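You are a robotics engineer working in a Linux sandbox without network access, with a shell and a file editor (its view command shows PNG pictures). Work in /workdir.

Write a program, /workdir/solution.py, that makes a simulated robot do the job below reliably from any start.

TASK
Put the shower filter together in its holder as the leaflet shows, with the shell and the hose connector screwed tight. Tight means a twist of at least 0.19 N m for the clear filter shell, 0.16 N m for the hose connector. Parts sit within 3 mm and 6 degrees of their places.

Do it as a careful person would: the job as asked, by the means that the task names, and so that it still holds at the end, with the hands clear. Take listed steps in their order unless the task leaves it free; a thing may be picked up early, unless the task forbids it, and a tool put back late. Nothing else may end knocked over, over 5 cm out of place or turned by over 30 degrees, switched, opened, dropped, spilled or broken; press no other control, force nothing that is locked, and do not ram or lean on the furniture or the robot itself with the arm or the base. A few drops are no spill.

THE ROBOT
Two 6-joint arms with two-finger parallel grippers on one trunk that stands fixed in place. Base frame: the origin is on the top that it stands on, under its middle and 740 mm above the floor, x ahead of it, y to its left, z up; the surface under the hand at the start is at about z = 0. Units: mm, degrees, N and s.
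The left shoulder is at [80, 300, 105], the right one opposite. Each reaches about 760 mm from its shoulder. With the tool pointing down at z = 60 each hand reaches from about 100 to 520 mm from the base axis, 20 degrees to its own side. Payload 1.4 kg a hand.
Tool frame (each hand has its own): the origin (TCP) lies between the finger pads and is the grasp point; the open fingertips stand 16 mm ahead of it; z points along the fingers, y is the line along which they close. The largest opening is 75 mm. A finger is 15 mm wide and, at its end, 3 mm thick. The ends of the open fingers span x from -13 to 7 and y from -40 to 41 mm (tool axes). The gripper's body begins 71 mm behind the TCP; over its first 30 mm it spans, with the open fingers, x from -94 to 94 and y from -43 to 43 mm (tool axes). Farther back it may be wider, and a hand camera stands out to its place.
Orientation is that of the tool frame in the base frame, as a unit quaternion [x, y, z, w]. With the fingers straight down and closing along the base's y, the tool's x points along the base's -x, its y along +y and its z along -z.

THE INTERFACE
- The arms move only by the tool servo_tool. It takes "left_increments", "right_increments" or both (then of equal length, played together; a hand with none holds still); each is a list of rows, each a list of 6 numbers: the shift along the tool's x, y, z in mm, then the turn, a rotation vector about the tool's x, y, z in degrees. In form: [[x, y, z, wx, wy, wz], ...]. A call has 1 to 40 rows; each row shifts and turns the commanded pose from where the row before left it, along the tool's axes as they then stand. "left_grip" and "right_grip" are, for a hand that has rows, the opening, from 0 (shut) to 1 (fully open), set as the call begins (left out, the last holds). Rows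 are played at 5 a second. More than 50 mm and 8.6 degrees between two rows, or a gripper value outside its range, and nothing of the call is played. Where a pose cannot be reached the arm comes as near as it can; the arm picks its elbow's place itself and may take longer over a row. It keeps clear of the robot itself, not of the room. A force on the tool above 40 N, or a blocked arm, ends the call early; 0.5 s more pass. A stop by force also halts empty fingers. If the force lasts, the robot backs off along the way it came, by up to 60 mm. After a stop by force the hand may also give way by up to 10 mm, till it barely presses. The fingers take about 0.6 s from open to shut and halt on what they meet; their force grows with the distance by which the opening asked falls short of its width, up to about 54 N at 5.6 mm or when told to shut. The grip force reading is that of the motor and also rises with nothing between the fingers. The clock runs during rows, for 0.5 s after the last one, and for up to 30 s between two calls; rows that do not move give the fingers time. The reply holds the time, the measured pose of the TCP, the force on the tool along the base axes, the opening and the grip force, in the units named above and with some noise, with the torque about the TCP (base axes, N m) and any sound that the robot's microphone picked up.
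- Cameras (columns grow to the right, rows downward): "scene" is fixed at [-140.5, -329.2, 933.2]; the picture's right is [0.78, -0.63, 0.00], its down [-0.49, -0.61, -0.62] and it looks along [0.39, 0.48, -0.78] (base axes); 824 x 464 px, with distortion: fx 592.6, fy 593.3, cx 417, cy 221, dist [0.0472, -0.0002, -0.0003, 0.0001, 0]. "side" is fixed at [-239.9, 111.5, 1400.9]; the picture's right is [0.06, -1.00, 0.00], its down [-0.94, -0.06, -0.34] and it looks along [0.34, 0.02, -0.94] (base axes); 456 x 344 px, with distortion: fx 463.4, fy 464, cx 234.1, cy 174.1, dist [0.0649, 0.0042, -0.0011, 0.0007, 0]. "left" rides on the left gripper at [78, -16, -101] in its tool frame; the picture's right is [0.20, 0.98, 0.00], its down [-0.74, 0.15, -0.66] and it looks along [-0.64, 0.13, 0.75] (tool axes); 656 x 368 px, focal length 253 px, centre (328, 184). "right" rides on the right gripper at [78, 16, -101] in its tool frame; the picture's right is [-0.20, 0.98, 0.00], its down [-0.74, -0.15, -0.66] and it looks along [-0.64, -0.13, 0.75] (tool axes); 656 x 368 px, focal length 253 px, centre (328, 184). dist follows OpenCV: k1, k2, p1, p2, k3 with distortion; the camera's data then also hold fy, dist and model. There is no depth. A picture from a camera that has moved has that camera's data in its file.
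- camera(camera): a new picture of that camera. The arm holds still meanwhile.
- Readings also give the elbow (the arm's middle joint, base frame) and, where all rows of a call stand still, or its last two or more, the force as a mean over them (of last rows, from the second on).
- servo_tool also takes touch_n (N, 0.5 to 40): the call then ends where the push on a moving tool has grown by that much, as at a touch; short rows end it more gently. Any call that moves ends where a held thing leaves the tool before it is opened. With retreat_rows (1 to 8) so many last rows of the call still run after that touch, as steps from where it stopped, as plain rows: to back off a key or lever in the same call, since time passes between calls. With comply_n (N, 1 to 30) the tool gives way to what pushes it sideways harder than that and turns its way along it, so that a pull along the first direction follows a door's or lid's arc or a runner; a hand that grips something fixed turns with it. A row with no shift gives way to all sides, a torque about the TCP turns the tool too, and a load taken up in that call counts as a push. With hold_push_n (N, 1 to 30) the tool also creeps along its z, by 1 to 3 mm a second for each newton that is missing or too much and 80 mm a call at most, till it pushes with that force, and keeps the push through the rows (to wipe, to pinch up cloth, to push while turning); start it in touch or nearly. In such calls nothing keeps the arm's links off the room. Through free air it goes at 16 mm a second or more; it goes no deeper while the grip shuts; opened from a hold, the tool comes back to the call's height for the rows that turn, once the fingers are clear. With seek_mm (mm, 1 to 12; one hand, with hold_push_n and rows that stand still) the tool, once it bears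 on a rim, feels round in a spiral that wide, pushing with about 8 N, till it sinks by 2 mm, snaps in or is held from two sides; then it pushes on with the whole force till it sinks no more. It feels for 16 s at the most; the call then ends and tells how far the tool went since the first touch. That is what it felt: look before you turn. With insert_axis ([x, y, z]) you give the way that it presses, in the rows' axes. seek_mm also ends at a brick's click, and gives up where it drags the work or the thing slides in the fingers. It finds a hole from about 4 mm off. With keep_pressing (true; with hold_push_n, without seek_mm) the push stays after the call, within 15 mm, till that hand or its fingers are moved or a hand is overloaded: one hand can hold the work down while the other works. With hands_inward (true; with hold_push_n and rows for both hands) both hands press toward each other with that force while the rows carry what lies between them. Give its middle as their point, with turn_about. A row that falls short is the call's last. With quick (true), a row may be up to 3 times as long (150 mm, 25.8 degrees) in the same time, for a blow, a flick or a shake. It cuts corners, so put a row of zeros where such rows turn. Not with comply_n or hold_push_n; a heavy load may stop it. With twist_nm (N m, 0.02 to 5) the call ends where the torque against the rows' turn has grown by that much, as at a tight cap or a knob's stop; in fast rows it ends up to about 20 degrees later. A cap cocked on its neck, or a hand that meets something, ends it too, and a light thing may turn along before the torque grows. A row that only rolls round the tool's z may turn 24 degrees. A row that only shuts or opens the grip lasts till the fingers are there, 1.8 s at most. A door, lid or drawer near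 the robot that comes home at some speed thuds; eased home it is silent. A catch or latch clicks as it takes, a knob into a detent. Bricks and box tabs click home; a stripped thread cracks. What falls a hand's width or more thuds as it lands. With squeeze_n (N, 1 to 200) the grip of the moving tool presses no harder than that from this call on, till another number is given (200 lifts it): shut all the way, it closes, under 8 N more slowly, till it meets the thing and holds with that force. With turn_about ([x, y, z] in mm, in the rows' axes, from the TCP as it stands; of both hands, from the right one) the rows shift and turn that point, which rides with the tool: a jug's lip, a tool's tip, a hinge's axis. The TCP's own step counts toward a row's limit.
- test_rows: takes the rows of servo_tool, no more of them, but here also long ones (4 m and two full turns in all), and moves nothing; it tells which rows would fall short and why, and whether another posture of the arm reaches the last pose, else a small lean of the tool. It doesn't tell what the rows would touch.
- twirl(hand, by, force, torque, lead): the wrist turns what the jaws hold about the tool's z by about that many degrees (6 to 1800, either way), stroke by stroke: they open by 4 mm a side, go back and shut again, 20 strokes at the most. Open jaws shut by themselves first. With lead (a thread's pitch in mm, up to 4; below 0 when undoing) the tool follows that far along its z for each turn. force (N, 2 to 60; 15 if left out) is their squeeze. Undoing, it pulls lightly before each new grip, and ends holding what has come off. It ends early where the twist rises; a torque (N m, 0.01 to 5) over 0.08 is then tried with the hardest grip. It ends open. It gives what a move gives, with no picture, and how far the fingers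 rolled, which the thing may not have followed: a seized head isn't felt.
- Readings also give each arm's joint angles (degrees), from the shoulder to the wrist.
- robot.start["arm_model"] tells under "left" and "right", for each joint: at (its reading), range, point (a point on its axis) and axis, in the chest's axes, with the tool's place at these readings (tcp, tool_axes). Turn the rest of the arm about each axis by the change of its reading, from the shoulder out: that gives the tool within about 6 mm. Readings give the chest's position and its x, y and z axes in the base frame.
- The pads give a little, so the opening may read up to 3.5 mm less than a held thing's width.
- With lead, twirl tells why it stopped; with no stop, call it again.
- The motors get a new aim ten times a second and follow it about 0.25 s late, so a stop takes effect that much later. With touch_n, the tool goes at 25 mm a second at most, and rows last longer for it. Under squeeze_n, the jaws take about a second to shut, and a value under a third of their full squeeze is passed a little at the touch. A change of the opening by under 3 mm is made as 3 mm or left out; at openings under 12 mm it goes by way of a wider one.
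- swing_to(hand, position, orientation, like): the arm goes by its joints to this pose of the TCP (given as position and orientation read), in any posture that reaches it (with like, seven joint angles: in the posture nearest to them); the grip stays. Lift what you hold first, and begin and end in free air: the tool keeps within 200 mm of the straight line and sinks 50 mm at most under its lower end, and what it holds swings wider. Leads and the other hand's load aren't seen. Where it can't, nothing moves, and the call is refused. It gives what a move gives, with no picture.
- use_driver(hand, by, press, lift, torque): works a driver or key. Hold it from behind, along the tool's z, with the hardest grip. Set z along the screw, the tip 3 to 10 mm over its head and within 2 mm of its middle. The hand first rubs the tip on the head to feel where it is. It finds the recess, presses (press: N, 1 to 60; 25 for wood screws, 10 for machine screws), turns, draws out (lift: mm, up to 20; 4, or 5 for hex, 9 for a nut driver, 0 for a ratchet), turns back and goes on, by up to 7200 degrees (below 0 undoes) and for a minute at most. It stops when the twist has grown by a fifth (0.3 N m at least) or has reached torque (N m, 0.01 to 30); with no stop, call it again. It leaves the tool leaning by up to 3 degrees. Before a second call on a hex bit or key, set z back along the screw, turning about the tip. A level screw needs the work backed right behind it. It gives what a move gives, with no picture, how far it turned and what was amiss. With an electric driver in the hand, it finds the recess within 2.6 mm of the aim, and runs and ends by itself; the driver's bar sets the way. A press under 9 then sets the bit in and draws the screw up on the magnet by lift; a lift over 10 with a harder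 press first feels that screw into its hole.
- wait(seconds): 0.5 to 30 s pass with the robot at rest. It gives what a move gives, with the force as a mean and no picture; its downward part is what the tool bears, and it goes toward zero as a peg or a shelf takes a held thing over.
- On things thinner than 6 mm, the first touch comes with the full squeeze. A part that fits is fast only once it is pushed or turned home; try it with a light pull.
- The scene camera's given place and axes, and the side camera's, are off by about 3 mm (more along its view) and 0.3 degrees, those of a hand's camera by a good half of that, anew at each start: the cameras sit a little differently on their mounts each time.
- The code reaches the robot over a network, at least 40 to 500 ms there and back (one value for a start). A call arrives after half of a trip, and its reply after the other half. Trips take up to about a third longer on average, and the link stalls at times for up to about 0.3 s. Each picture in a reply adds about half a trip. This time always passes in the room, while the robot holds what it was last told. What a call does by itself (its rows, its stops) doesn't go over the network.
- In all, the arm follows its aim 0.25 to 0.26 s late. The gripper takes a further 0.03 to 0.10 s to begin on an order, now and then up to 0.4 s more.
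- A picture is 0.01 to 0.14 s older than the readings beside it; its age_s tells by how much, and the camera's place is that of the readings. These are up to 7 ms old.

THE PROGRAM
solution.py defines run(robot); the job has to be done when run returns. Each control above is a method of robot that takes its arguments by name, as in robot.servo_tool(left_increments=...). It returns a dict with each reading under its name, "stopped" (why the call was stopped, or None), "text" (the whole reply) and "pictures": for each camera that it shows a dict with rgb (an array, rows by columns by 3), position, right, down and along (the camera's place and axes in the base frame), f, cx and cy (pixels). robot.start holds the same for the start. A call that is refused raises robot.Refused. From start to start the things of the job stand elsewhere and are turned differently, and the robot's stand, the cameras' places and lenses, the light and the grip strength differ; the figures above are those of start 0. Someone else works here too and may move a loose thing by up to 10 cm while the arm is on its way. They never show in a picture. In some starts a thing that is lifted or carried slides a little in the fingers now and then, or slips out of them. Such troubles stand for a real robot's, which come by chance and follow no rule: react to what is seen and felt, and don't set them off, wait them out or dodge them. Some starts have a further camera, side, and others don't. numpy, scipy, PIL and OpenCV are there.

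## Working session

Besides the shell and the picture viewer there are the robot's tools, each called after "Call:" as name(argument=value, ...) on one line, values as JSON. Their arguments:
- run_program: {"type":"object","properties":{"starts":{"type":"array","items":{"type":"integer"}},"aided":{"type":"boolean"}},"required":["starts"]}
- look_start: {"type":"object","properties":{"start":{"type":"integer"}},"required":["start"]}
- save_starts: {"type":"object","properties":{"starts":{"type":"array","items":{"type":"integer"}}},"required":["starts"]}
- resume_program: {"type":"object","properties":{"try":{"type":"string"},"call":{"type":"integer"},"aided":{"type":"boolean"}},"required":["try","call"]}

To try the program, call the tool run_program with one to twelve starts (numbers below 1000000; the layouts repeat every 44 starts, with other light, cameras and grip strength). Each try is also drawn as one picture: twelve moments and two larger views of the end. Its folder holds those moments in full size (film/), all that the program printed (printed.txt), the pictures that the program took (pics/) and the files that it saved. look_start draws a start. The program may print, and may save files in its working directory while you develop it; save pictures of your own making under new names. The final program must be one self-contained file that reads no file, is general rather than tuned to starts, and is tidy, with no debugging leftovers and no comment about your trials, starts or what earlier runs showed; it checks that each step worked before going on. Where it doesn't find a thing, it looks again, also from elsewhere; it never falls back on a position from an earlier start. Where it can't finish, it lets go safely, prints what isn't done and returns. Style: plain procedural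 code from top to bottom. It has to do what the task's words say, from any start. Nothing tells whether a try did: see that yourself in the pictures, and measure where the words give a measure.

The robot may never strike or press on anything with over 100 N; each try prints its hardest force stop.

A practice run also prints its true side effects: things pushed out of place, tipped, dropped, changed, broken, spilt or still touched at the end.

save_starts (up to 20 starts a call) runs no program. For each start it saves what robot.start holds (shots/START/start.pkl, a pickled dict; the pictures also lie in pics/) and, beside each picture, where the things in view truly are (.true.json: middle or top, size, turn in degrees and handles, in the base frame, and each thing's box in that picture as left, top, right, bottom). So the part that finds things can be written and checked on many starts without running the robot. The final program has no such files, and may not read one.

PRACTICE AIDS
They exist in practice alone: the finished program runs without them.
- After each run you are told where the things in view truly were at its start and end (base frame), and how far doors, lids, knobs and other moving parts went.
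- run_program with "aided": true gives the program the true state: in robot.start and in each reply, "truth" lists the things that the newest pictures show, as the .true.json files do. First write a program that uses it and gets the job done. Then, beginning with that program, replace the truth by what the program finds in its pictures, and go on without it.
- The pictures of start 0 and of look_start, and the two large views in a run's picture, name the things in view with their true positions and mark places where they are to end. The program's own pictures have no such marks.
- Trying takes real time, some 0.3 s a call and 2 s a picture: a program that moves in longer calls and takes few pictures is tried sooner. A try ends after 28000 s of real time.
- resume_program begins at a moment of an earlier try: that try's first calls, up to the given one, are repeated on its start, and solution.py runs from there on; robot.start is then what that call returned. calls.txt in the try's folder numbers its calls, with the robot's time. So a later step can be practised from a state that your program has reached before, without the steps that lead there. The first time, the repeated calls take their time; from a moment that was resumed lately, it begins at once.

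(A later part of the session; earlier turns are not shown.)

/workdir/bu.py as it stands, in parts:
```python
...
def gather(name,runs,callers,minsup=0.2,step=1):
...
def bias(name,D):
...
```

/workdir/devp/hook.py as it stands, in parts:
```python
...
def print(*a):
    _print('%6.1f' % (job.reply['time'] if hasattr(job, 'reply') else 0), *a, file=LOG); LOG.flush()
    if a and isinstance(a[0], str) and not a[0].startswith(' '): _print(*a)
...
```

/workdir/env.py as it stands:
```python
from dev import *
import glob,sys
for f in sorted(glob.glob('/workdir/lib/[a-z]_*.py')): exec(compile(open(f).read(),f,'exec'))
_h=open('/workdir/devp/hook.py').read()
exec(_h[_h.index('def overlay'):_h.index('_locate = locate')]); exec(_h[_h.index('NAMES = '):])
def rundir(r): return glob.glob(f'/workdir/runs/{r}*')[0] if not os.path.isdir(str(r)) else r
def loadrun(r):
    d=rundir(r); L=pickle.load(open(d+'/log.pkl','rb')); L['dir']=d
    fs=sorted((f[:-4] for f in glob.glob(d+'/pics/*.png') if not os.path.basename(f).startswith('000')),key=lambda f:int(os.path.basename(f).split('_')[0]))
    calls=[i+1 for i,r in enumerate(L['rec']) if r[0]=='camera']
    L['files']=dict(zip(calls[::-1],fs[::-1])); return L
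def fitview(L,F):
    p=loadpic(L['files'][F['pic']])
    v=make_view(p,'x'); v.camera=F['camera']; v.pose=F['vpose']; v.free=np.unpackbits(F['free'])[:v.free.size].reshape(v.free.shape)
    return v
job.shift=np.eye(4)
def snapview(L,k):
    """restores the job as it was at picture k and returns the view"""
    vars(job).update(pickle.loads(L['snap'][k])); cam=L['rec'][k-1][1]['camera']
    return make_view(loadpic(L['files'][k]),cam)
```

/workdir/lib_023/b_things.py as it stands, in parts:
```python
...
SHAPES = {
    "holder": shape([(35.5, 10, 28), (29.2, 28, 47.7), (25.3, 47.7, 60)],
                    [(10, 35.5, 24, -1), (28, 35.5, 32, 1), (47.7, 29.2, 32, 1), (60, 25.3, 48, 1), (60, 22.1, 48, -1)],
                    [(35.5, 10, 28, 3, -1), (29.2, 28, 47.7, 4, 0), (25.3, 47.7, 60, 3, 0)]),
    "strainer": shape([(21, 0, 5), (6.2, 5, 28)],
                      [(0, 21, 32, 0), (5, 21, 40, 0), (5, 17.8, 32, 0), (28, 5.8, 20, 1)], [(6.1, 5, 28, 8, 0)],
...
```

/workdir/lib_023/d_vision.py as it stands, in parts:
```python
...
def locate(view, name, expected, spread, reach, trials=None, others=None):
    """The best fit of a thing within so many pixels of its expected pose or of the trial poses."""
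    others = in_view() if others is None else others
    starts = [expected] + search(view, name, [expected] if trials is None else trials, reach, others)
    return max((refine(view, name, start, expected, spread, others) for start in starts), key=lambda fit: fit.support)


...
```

```bash
cd /workdir && export OMP_NUM_THREADS=1 && python3 st.py connector 021 022 023; python3 st.py shell 022 023; grep -h -A8 "hose connector" shots/3/pics/*scene.true.json | head -30 | tr -d '\n '; echo; cat o1
```

```text
021_start4   HELD  -1  -4 174 t1 y -79 |   0  -3 169 t1 y -79 |   0   0 165 t0 y-160 |   0   0 165 t0 y-160 [-1.13, -0.96, 2.48]
021_start6   no    -5  -3 175 t2 y  40 |  -5  -4 169 t2 y  41 |  -2   2 169 t1 y -38 |  -4   3 182 t3 y -38 [-1.45, 2.05, 4.95]
021_start6   HELD  -3   0 174 t1 y  53 |   0   0 165 t0 y  54 |   0   0 165 t0 y -24 |   0   0 165 t0 y -24 [-1.2, 3.01, 0.07]
022_start1   HELD  -4  -3 181 t4 y -63 |   0   0 165 t0 y -63 |   0   0 165 t0 y-142 |   0   0 165 t0 y-142 [-1.15, 0.32, 0.72]
022_start10  HELD  -3   1 179 t2 y  69 |   0   0 165 t0 y  70 |   0   0 165 t0 y  -7 |   0   0 165 t0 y  -7 [-1.4, 1.78, 1.55]
022_start11  no    -1  -4 180 t3 y -90 |  -1  -4 169 t2 y -91 |  -3  -2 168 t4 y-170 |  -4  -4 180 t6 y-171 [-0.93, -0.9, 2.06]
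022_start11  HELD  -1  -4 177 t3 y -91 |   0  -2 167 t2 y -91 |   0   0 165 t0 y-170 |   0   0 165 t0 y-170 [0.1, -0.25, 1.86]
022_start13  HELD  -3   0 177 t1 y-125 |  -1   0 168 t1 y-125 |   0   0 165 t0 y 157 |   0   0 165 t0 y 157 [-0.47, 1.25, 0.6]
022_start5   HELD  -5  -1 181 t3 y 138 |   0   0 165 t0 y 140 |   0   0 165 t0 y  62 |   0   0 165 t0 y  62 [-0.55, 1.11, 0.98]
022_start9   HELD  -3   3 176 t3 y  47 |   0   0 165 t0 y  47 |   0   0 165 t0 y -33 |   0   0 165 t0 y -33 [-1.13, 2.06, 2.64]
023_start12  no    -5   0 179 t3 y -78 |  -4  -3 169 t4 y -77 |  -5   2 169 t3 y-155 |  -7   3 183 t7 y-155 [-1.44, 2.08, 4.72]
023_start12  HELD  -3   0 180 t2 y -71 |   0   0 165 t0 y -68 |   0   0 165 t0 y-144 |   0   0 165 t0 y-143 [-0.38, 2.33, 1.85]
023_start14  HELD  -2   2 176 t1 y 160 |   0   0 165 t0 y 160 |   0   0 165 t0 y  82 |   0   0 165 t0 y  82 [-1.93, 2.29, -0.04]
023_start16  no    -1  -4 180 t2 y -24 |   1  -7 169 t1 y -23 |   1  -7 170 t1 y-102 |   0  -5 182 t3 y-101 [-1.42, 2.38, 2.29]
023_start17  HELD  -3  -4 178 t1 y-121 |   0   0 165 t0 y-120 |   0   0 165 t0 y 163 |   0   0 165 t0 y 163 [-1.67, -2.04, 1.74]
023_start36  HELD  -4   2 178 t2 y  87 |   0   0 165 t0 y  87 |   0   0 165 t0 y   7 |   0   0 165 t0 y   7 [-0.13, 2.34, 1.99]
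023_start38  HELD  -4  -3 181 t3 y 106 |  -1  -1 167 t1 y 106 |   0   0 165 t0 y  27 |   0   0 165 t0 y  27 [-0.25, -0.12, 0.96]
023_start42  no    -4  -8 181 t4 y-117 |  -2  -6 169 t3 y-116 |  -3  -1 167 t5 y 165 |  -5  -3 180 t7 y 165 [-0.67, -0.92, 1.93]
023_start42  HELD  -2  -5 181 t5 y-101 |   0  -3 168 t3 y-100 |   0   0 165 t0 y-177 |   0   0 165 t0 y-177 [-0.76, -0.05, 0.13]
022_start1   no     4   1 115 t1 y -93 |   5   2 112 t2 y -93 |   4  -6 113 t1 y-173 |   3  -7 123 t3 y-173 [-2.53, -1.56, 6.76]
022_start1   HELD   3   1 122 t1 y -93 |   4   2 111 t5 y -93 |   0   0 109 t0 y-171 |   0   0 109 t0 y-171 [-3.13, -1.66, 5.58]
022_start10  HELD   5  -4 121 t2 y 139 |   5  -4 111 t3 y 139 |   0   0 109 t0 y  59 |   0   0 109 t0 y  59 [-1.12, 0.96, 2.56]
022_start11  HELD   1   1 120 t2 y 177 |   1   2 111 t3 y 177 |   0   0 109 t0 y  99 |   0   0 109 t0 y  99 [-0.8, -1.32, 1.57]
022_start13  no     3  -1 120 t1 y  47 |   3  -1 111 t4 y  51 |   0  -2 111 t2 y -28 |   0  -2 121 t2 y -28 [-2.92, 2.52, 4.0]
022_start13  HELD   3  -2 120 t1 y  51 |   2  -2 111 t4 y  53 |   0   0 109 t0 y -25 |   0   0 109 t0 y -25 [-2.1, 1.14, 1.59]
022_start5   no     4   0 120 t1 y -35 |   6   1 111 t4 y -35 |   4  -3 113 t1 y-114 |   4  -2 121 t3 y-114 [-2.31, 0.29, 4.37]
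022_start5   HELD   5  -1 118 t2 y -34 |   4   0 111 t5 y -36 |   0   0 109 t0 y-113 |   0   0 109 t0 y-113 [-3.57, 0.28, 5.33]
022_start9   no     2  -2 120 t0 y  57 |   2  -3 111 t4 y  55 |  -1  -2 111 t3 y -24 |  -2  -1 120 t3 y -24 [-1.89, 3.24, 4.61]
022_start9   HELD   1  -2 118 t2 y  56 |   2  -2 111 t4 y  56 |   0   0 109 t0 y -23 |   0   0 109 t0 y -23 [-2.11, 2.98, 4.75]
023_start12  no     3  -1 116 t1 y 129 |   4  -2 112 t2 y 129 |   3  -6 113 t1 y  50 |   2  -5 120 t3 y  50 [-1.4, 0.59, 4.77]
023_start12  no     4  -2 118 t2 y 129 |   5  -3 111 t3 y 129 |  -1  -2 111 t3 y  49 |  -2  -1 121 t3 y  49 [-1.68, 1.56, 4.59]
023_start12  HELD   6  -3 118 t3 y 129 |   5  -4 111 t4 y 129 |   0   0 109 t0 y  51 |   0   0 109 t0 y  51 [-1.63, 1.15, 3.38]
023_start14  HELD   0   1 120 t2 y-149 |   0   0 110 t0 y-149 |   0   0 109 t0 y 132 |   0   0 109 t0 y 132 [-2.26, 1.2, 0.74]
023_start16  HELD   0  -3 120 t0 y 119 |   2  -2 111 t4 y 118 |   0   0 109 t0 y  38 |   0   0 109 t0 y  38 [-1.67, 2.27, 3.91]
023_start17  no     2  -1 118 t2 y 113 |   2  -1 113 t1 y 113 |   2  -4 113 t2 y  33 |   1  -4 123 t3 y  33 [-1.25, 1.75, 3.17]
023_start17  no     3  -2 117 t1 y 113 |   3  -2 113 t0 y 113 |   1  -5 113 t2 y  33 |   1  -5 122 t3 y  33 [-0.92, 1.37, 3.87]
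023_start17  no     3  -2 120 t1 y 113 |   4  -3 113 t1 y 113 |   3  -4 113 t2 y  34 |   3  -4 121 t3 y  34 [-2.35, 3.77, 2.81]
023_start17  HELD   2  -2 119 t1 y 113 |   1  -2 111 t2 y 112 |   0   0 109 t0 y  33 |   0   0 109 t0 y  33 [-2.32, 3.98, 2.94]
023_start36  no     4  -3 120 t0 y  69 |   5  -4 112 t3 y  69 |  -1  -5 111 t3 y -11 |  -1  -4 121 t3 y -11 [-1.74, 1.9, 6.52]
023_start36  no     5  -4 118 t2 y  68 |   5  -3 111 t4 y  68 |  -1  -2 111 t3 y -10 |  -2  -2 122 t4 y  -9 [-1.66, 2.09, 5.53]
023_start36  no     5  -4 118 t3 y  71 |   5  -5 111 t5 y  70 |   0  -2 111 t3 y  -6 |   0  -2 123 t2 y  -6 [-1.95, 2.16, 4.71]
023_start36  no     3  -3 117 t1 y  73 |   3  -3 112 t2 y  73 |  -2  -3 111 t4 y  -7 |  -2  -2 121 t4 y  -7 [-2.14, 2.12, 6.38]
023_start36  no     7  -4 120 t1 y  72 |   8  -4 112 t3 y  72 |   1  -7 113 t1 y  -7 |   1  -7 122 t3 y  -7 [-2.04, 1.72, 5.05]
023_start36  no     7  -5 119 t2 y  72 |   7  -5 111 t4 y  72 |   1  -7 113 t0 y  -7 |   1  -6 122 t2 y  -7 [-1.87, 3.15, 5.8]
023_start36  HELD   2  -2 121 t2 y  74 |   2  -3 111 t4 y  74 |   0   0 109 t0 y  -5 |   0   0 109 t0 y  -5 [-1.56, 1.81, 4.49]
023_start38  HELD   1   1 120 t2 y  16 |   3   1 111 t3 y  16 |   0   0 109 t0 y -63 |   0   0 109 t0 y -63 [-2.17, -0.83, 3.97]
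023_start42  no     3  -2 120 t1 y  68 |   3  -2 113 t1 y  68 |   3  -4 113 t2 y -12 |   3  -4 118 t2 y -12 [-1.66, 3.01, 2.45]
023_start42  no     2  -2 118 t1 y  68 |   2  -2 113 t1 y  68 |   0  -5 113 t2 y -12 |   0  -5 118 t3 y -12 [-1.06, 2.09, 3.18]
023_start42  no     4  -2 120 t1 y  68 |   4  -2 113 t1 y  68 |   3  -4 113 t2 y -12 |   3  -4 117 t2 y -12 [-1.4, 3.06, 2.82]
023_start42  HELD   2  -2 119 t0 y  67 |   2  -2 111 t3 y  67 |   0   0 109 t0 y -12 |   0   0 109 t0 y -12 [-1.97, 3.05, 1.97]
{"time_s":0.0,"things":[{"name":"filterstrainer","centre":[115.0,-189.0,14.0],"size":[42.0,42.0,28.0],"yaw":133.0,"tilt":0,"foot_top_z":[0.0,28.0],"box":[400,388,420,418]},{"name":"carboncore","centre":[358.0,189.0,38.0],"size":[26.0,26.0,75.0],"yaw":177.0,"tilt":0,"foot_top_z":[0.0,75.0],"box":[384,183,399,225]},{"name":"pleatedsleeve","centre":[354.0,-188.0,38.0],"size":[41.0,41.0,75.0],"yaw":168.0,"tilt":0,"foot_top_z":[0.0,75.0],"box":[532,278,567,337]},{"name":"clearfiltershell","centre":[385.0,51.0,29.0],"size":[59.0,59.0,101.0],"yaw":-96.0,"tilt":90,"foot_top_z":[0.0,59.0],"box":[427,210,485,261]},{"name":"hoseconnector","centre":[278.0,54.0,18.0],"size":[30.0,30.0,36.0],"yaw":123.0,"tilt":0,"foot_top_z":[0.0,36.0],"box":[393,250,412,276]},{"name":"leaflet","centre":[625.0,-75.0,133.0],"size":[420.0,193.0,265.0],"yaw":-93.0,"tilt":0,"foot_top_z":[0.0,265.0],"box":[483,51,777,315]}]}
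 0 | lea 0.57   0   0 | hol 0.56 253, 133, -2 | str 0.85   9  | sle 0.72   7  | cor 0.50   9  | she none       | con 0.78   6  1s
 1 | lea none       | hol none       | str 0.84   4  | sle 0.76  29! | cor 0.77  36! | she 0.74  11 175 | con 0.63 199! 2s
 2 | lea 0.62   7   3 | hol 0.54 250,  -7, -6 | str 0.78   2  | sle 0.61   3  | cor 0.59   4  | she 0.80  16! 90 | con 0.82   1  2s
 3 | lea none       | hol none       | str 0.12   2  | sle 0.49 203! | cor 0.68  36! | she 0.67  10 170 | con 0.83  20! 1s
 4 | lea 0.22  11   1 | hol 0.59 296,  -5,  7 | str none       | sle 0.46 445! | cor 0.60  13  | she 0.53  29! 90 | con 0.75   6  2s
 5 | lea 0.71  14   2 | hol 0.62 300, 241,  3 | str 0.77   5  | sle 0.49   6  | cor 0.68  30! | she 0.53  32! 90 | con 0.77   6  2s
 6 | lea 0.32  88  32 | hol 0.61 251,  48,  2 | str 0.90   7  | sle 0.56 295! | cor 0.80  38! | she 0.81   7   4 | con 0.44 381! 2s
 7 | lea 0.57  29!  4 | hol 0.68 206,  89, -3 | str 0.86   3  | sle 0.60   3  | cor 0.60   4  | she 0.84  13 178 | con 0.86   0  2s
 8 | lea 0.24 200  27 | hol 0.23 433,  96,  6 | str 0.83   9  | sle 0.53 556! | cor 0.12  62  | she 0.58  13   7 | con 0.78  11  2s
 9 | lea 0.29  45   2 | hol 0.53 251,  26, -6 | str 0.90  16! | sle 0.80  15! | cor 0.58  13  | she 0.57  47! 90 | con 0.67  17! 2s
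10 | lea 0.67  18!  1 | hol 0.73 301, 129, -2 | str 0.80   8  | sle 0.15   7  | cor 0.63  10  | she 0.87  23! 90 | con 0.86  10  2s
11 | lea 0.23  18   2 | hol 0.67 258,  -6, -4 | str 0.91   3  | sle 0.45 262! | cor 0.66  26! | she 0.61  35! 90 | con 0.90   3  2s
12 | lea none       | hol 0.17 643,-125, 55 | str 0.85  10  | sle 0.59 432! | cor 0.71   5  | she 0.46  54! 90 | con 0.75  12  2s
13 | lea 0.25  13   1 | hol 0.60 307,  41,  0 | str 0.87   6  | sle 0.56 244! | cor 0.14 309  | she 0.73   6   1 | con 0.85   7  2s
14 | lea 0.30  28  18 | hol 0.61 310,  48,  0 | str 0.87   8  | sle 0.54 287! | cor 0.61  23! | she 0.29  32  90 | con 0.40 305  2s
15 | lea 0.33  34  18 | hol 0.43 309,-162,  3 | str 0.60  19! | sle 0.69 1054! | cor 0.33 300  | she 0.48  71! 90 | con 0.60 259! 2s
16 | lea 0.27 116  28 | hol 0.46 290,  32,-10 | str 0.87  12  | sle 0.48 318! | cor 0.24 372  | she 0.82  13   3 | con 0.51 362! 2s
17 | lea 0.34   9   0 | hol 0.67 304, -56, -3 | str 0.89   5  | sle 0.54 203! | cor 0.71   4  | she 0.72   4   4 | con 0.86  11  2s
18 | lea 0.35  15   2 | hol 0.63 256,   1, -3 | str 0.92   9  | sle 0.50 497! | cor 0.65   6  | she 0.59  39! 90 | con 0.81   9  2s
19 | lea 0.21 196  43 | hol 0.64 314,  44, -6 | str 0.87   9  | sle 0.57 702! | cor 0.66  15  | she 0.81   4  88 | con 0.73  10  2s
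20 | lea 0.20   8   0 | hol 0.57 303, -13,  2 | str 0.78   2  | sle 0.67   2  | cor 0.79  30! | she 0.37 279  90 | con 0.78   2  2s
21 | lea 0.24   9   2 | hol 0.61 291,  44,-17 | str 0.89   6  | sle 0.80   7  | cor 0.43 358! | she 0.58  45! 90 | con 0.77   8  2s
```

```bash
cd /workdir && export OMP_NUM_THREADS=1 && cat > bu2.py <<'E'
from bu import *
import bu
name='connector'
D=gather(name,['021','022','023'],('see_load',),0.2,1); print(len(D))
S=SHAPES[name]
for s in (1,.985,.97):
    S.solids=[(r*s,a*s,b*s) for r,a,b in [(15.0,0,17.4),(12.7,17.4,19.7),(9.65,19.7,34.6),(8.4,34.6,35.9)]]
    S.rings=[(z*s,r*s,c,t) for z,r,c,t in [(0, 15.05, 20, 0), (17.4, 15.05, 36, 1), (19.7, 12.75, 28, -1), (34.6, 9.67, 28, 1), (35.9, 6.13, 40, -1)]]
    S.walls=[(15.1*s,0,16*s,5,0),(9.67*s,22,34,5,0)]; S.height=35.9*s
    print(s); bias(name,D)
    print(np.mean([locate(d.v,name,d.F['expected'],d.F['spread'],d.F['reach'],d.F['trials'],d.F['others']).support for d in D[::4]]))
E
timeout 550 python3 bu2.py; cat o1 | tail -22
```

```text
102
1
bias [-1.46 -0.96  1.84  0.56] sd [0.46 0.87 0.7  0.04] out [-1.2 -1.1 -1.8 -1.4 -1.  -0.6 -1.5 -1.4 -1.5 -2.  -1.1 -1.3 -1.5 -2.2 -2.5]
0.5672689896184085
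0.985
bias [-0.36 -0.61  0.86  0.56] sd [0.45 0.39 0.7  0.04] out [ 0.2 -0.3 -0.7 -0.6  0.3  0.4 -0.4 -0.2 -0.6 -0.5 -0.4  0.  -0.3 -0.8 -1.4]
0.5625761640389718
0.97
bias [ 0.72 -0.28 -0.12  0.55] sd [0.55 0.82 0.69 0.05] out [ 1.7  0.4  0.7  0.2  1.6  1.3  0.8  1.   0.2  0.6  0.2  1.3  0.8  0.5 -0.4]
0.5484965195134495
19 | lea 0.21 196  43 | hol 0.64 314,  44, -6 | str 0.87   9  | sle 0.57 702! | cor 0.66  15  | she 0.81   4  88 | con 0.73  10  2s
20 | lea 0.20   8   0 | hol 0.57 303, -13,  2 | str 0.78   2  | sle 0.67   2  | cor 0.79  30! | she 0.37 279  90 | con 0.78   2  2s
21 | lea 0.24   9   2 | hol 0.61 291,  44,-17 | str 0.89   6  | sle 0.80   7  | cor 0.43 358! | she 0.58  45! 90 | con 0.77   8  2s
22 | lea 0.22  24   2 | hol 0.66 301, -78,  6 | str 0.80  20! | sle 0.42 298! | cor 0.45 605! | she 0.64  27! 90 | con 0.79  21! 2s
23 | lea 0.72   3   0 | hol 0.68 305,  89,  2 | str 0.85   4  | sle 0.39   4  | cor 0.70   5  | she 0.54  13  90 | con 0.44 172! 2s
24 | lea 0.34 196  27 | hol 0.44 251,  89, 57 | str 0.92   5  | sle 0.57 532! | cor 0.36  38  | she 0.85   3   0 | con 0.76   9  2s
25 | lea none       | hol 0.38 606, 230,-60 | str 0.89  17! | sle 0.54 620! | cor 0.40 328! | she 0.73  20!  2 | con 0.57 184! 2s
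26 | lea 0.25  60  25 | hol 0.66 310,   2,  2 | str 0.72  11  | sle 0.46 546! | cor 0.49  36! | she 0.77   2 179 | con 0.82  10  2s
27 | lea none       | hol 0.63 303,  42,  2 | str 0.86   3  | sle 0.61   4  | cor 0.61   5  | she 0.57  20! 90 | con 0.73   3  2s
28 | lea 0.24  77  35 | hol 0.44 298,  93,-48 | str 0.80   6  | sle 0.52 250! | cor 0.29 437  | she 0.70  35! 90 | con 0.83   6  2s
29 | lea 0.25   3   1 | hol 0.61 307,  88,  2 | str 0.81   3  | sle 0.58 322! | cor 0.12 302  | she 0.64  31! 90 | con 0.85   4  2s
30 | lea 0.41  12   3 | hol 0.54 244,  93, -3 | str 0.88   8  | sle 0.67   6  | cor 0.67   9  | she 0.72   9   2 | con 0.82   8  2s
31 | lea 0.45  10   2 | hol 0.57 261,  84,  4 | str 0.40   6  | sle none       | cor 0.38   9  | she 0.61  30! 90 | con 0.77  17! 2s
32 | lea none       | hol 0.53 299,  44,  0 | str 0.41  16! | sle 0.66  14  | cor 0.75  22! | she 0.71  17!172 | con 0.80   8  2s
33 | lea 0.23 182  33 | hol 0.36 296, 133, -6 | str 0.69   7  | sle 0.63   2  | cor 0.55  20! | she 0.65  20! 76 | con 0.80   2  2s
34 | lea 0.60  14   0 | hol 0.70 308, 139,  2 | str 0.91   4  | sle 0.19   5  | cor 0.61  10  | she 0.56  28! 90 | con 0.82   7  2s
35 | lea 0.33   0   2 | hol 0.51 240,  93, -4 | str 0.83  10  | sle 0.53 353! | cor 0.36   7  | she 0.40  32! 90 | con 0.78  12  2s
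36 | lea 0.10   3   0 | hol 0.33 513,-130, 54 | str 0.53   6  | sle 0.70   6  | cor 0.76  25! | she 0.50  33! 90 | con 0.79   8  2s
37 | lea none       | hol none       | str none       | sle 0.63 568! | cor 0.83  33! | she 0.69   6   5 | con 0.82   7  2s
38 | lea 0.19   8   4 | hol 0.32 602, 214,-47 | str none       | sle 0.82  12  | cor 0.75  18! | she 0.64  57! 90 | con 0.79   9  2s
39 | lea 0.29 190  46 | hol 0.57 298,  93,  4 | str 0.30  12  | sle 0.50 499! | cor 0.56  29! | she 0.86  15 179 | con 0.43 371! 2s
40 | lea 0.32  27   4 | hol 0.53 263,  50,-10 | str 0.70   4  | sle 0.72   9  | cor 0.50  31! | she 0.81  14   8 | con 0.54 575! 2s
```

```bash
cd /workdir && for s in $(seq 0 43); do ls shots/$s/pics | grep -q side || echo -n "$s "; done; echo; for d in runs/0*; do ls $d/pics 2>/dev/null | grep -q side || echo -n "$d "; done; ls shots | wc -l
```

```text
runs/020_start7 44
```

Call:
save_starts(starts=[48,49,50,51,52,53,54,55,100,101,102,103,1000,1001,1002,1003,54321,654321,777777,999999])

```text
shots/48: start.pkl, pics/000_scene.true.json, pics/000_right.true.json, pics/000_left.true.json, pics/000_side.true.json
shots/49: start.pkl, pics/000_scene.true.json, pics/000_right.true.json, pics/000_left.true.json, pics/000_side.true.json
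shots/50: start.pkl, pics/000_scene.true.json, pics/000_right.true.json, pics/000_left.true.json, pics/000_side.true.json
shots/51: start.pkl, pics/000_scene.true.json, pics/000_right.true.json, pics/000_left.true.json, pics/000_side.true.json
shots/52: start.pkl, pics/000_scene.true.json, pics/000_right.true.json, pics/000_left.true.json, pics/000_side.true.json
shots/53: start.pkl, pics/000_scene.true.json, pics/000_right.true.json, pics/000_left.true.json, pics/000_side.true.json
shots/54: start.pkl, pics/000_scene.true.json, pics/000_right.true.json, pics/000_left.true.json, pics/000_side.true.json
shots/55: start.pkl, pics/000_scene.true.json, pics/000_right.true.json, pics/000_left.true.json, pics/000_side.true.json
shots/100: start.pkl, pics/000_scene.true.json, pics/000_right.true.json, pics/000_left.true.json, pics/000_side.true.json
shots/101: start.pkl, pics/000_scene.true.json, pics/000_right.true.json, pics/000_left.true.json, pics/000_side.true.json
shots/102: start.pkl, pics/000_scene.true.json, pics/000_right.true.json, pics/000_left.true.json, pics/000_side.true.json
shots/103: start.pkl, pics/000_scene.true.json, pics/000_right.true.json, pics/000_left.true.json, pics/000_side.true.json
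shots/1000: start.pkl, pics/000_scene.true.json, pics/000_right.true.json, pics/000_left.true.json, pics/000_side.true.json
shots/1001: start.pkl, pics/000_scene.true.json, pics/000_right.true.json, pics/000_left.true.json, pics/000_side.true.json
shots/1002: start.pkl, pics/000_scene.true.json, pics/000_right.true.json, pics/000_left.true.json, pics/000_side.true.json
shots/1003: start.pkl, pics/000_scene.true.json, pics/000_right.true.json, pics/000_left.true.json, pics/000_side.true.json
shots/54321: start.pkl, pics/000_scene.true.json, pics/000_right.true.json, pics/000_left.true.json, pics/000_side.true.json
shots/654321: start.pkl, pics/000_scene.true.json, pics/000_right.true.json, pics/000_left.true.json, pics/000_side.true.json
shots/777777: start.pkl, pics/000_scene.true.json, pics/000_right.true.json, pics/000_left.true.json, pics/000_side.true.json
shots/999999: start.pkl, pics/000_scene.true.json, pics/000_right.true.json, pics/000_left.true.json, pics/000_side.true.json
```

```bash
cd /workdir && for r in 023_start36 023_start42 023_start17 022_start5; do echo $r; grep -n " off \|started\|>> seat" runs/$r/log.txt | awk '/seat/{n++} n>=4' | grep -B1 "started" | grep -v "^--" | cut -c1-120 | head -16; done
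```

```text
023_start36
414: 478.0    off [-0.66  0.14  2.03] tilt [-1.1  0.7]
416: 485.1    started [255.8  91.   60. ] [0.03, 0.02, 0.04]
427: 500.2    off [0.1  0.1  0.44] tilt [ 0.4 -0.4]
429: 507.5    started [255.3  93.2  59. ] [-0.01, -0.01, 0.03]
445: 544.3    off [ 0.25 -0.08 -0.16] tilt [ 0.  -1.7]
447: 551.6    started [255.5  90.1  57.3] [-0.01, 0.0, 0.02]
473: 597.7    off [ 0.2  -0.17 -1.05] tilt [ 0.4 -0.4]
475: 604.8    started [256.3  94.4  59.9] [-0.01, -0.04, 0.01]
486: 619.7    off [-0.21  0.06  2.26] tilt [-0.1 -0.1]
488: 627.0    started [259.3  90.6  62. ] [-0.04, 0.05, 0.06]
499: 638.8    off [ 0.28 -0.07  1.3 ] tilt [ 1.2 -0.4]
501: 646.1    started [258.6  88.2  61.4] [0.0, 0.1, 0.04]
568: 729.6    off [0.09 0.2  2.67] tilt [-1.  -0.2]
570: 736.6    started [257.   93.8  58.3] [-0.02, -0.28, 0.07]
676:1035.5    off [ 1.43  0.67 -1.72] tilt [-1.5 -1.3]
679:1044.2    started [258.   91.8 144.9] [-0.03, 0.05, 0.07]
023_start42
460: 570.1    off [-0.13 -0.24  1.31] tilt [-0.1 -0.3]
462: 578.2    started [306.4 -60.2  61.2] [0.01, -0.04, 0.02]
473: 600.5    off [-0.3   0.34  0.23] tilt [ 0.1 -0.7]
475: 608.3    started [303.8 -60.6  61.4] [0.02, 0.0, 0.06]
491: 640.6    off [-0.01  0.43  1.44] tilt [-0.1 -0.6]
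493: 648.7    started [306.6 -59.2  60.8] [-0.01, -0.01, 0.08]
504: 678.0    off [ 0.02 -0.24  0.44] tilt [ 1.1 -0.4]
506: 686.1    started [302.5 -54.5  56.7] [0.23, 0.26, 0.06]
585: 969.2    off [0.3  1.02 1.88] tilt [-1.4 -0.7]
588: 995.4    started [304.4 -57.4 145.4] [0.04, 0.02, 0.02]
619:1059.8    off [-0.61 -2.49  1.21] tilt [-1.2 -0.4]
622:1072.3    started [306.3 -55.9 143.3] [-0.07, -0.05, 0.06]
023_start17
425: 446.9    off [ 0.12 -0.32 -0.19] tilt [0.  0.2]
427: 454.1    started [303.8 -58.4  61.8] [0.01, 0.0, 0.03]
438: 479.8    off [ 0.02 -0.32 -0.33] tilt [ 0.2 -0.2]
440: 486.9    started [302.9 -58.9  61.5] [0.01, -0.04, 0.0]
451: 510.8    off [-0.13 -0.48  1.95] tilt [ 0.2 -0. ]
453: 517.9    started [305.  -58.7  61.2] [0.03, 0.0, 0.09]
464: 539.5    off [-0.27 -0.    1.59] tilt [ 0.8 -0.2]
466: 546.9    started [301.6 -53.   57.6] [0.66, 0.44, 0.13]
535: 800.7    off [-0.22  0.35  0.19] tilt [-0.3  1.1]
537: 808.0    started [304.6 -55.5 144. ] [-0.06, 0.04, 0.01]
022_start5
527: 646.0    off [-0.03  0.36  0.64] tilt [1.5 0.9]
529: 653.7    started [313.8 237.7  60.6] [0.03, 0.09, 0.06]
540: 670.2    off [-0.39 -0.06 -1.29] tilt [1.1 0.8]
542: 677.9    started [308.6 243.4  57.2] [0.2, 0.81, 0.06]
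609: 933.0    off [-0.09  0.32  2.29] tilt [-1.1 -1.4]
611: 940.7    started [311.  238.9 144.4] [-0.08, 0.04, 0.07]
```

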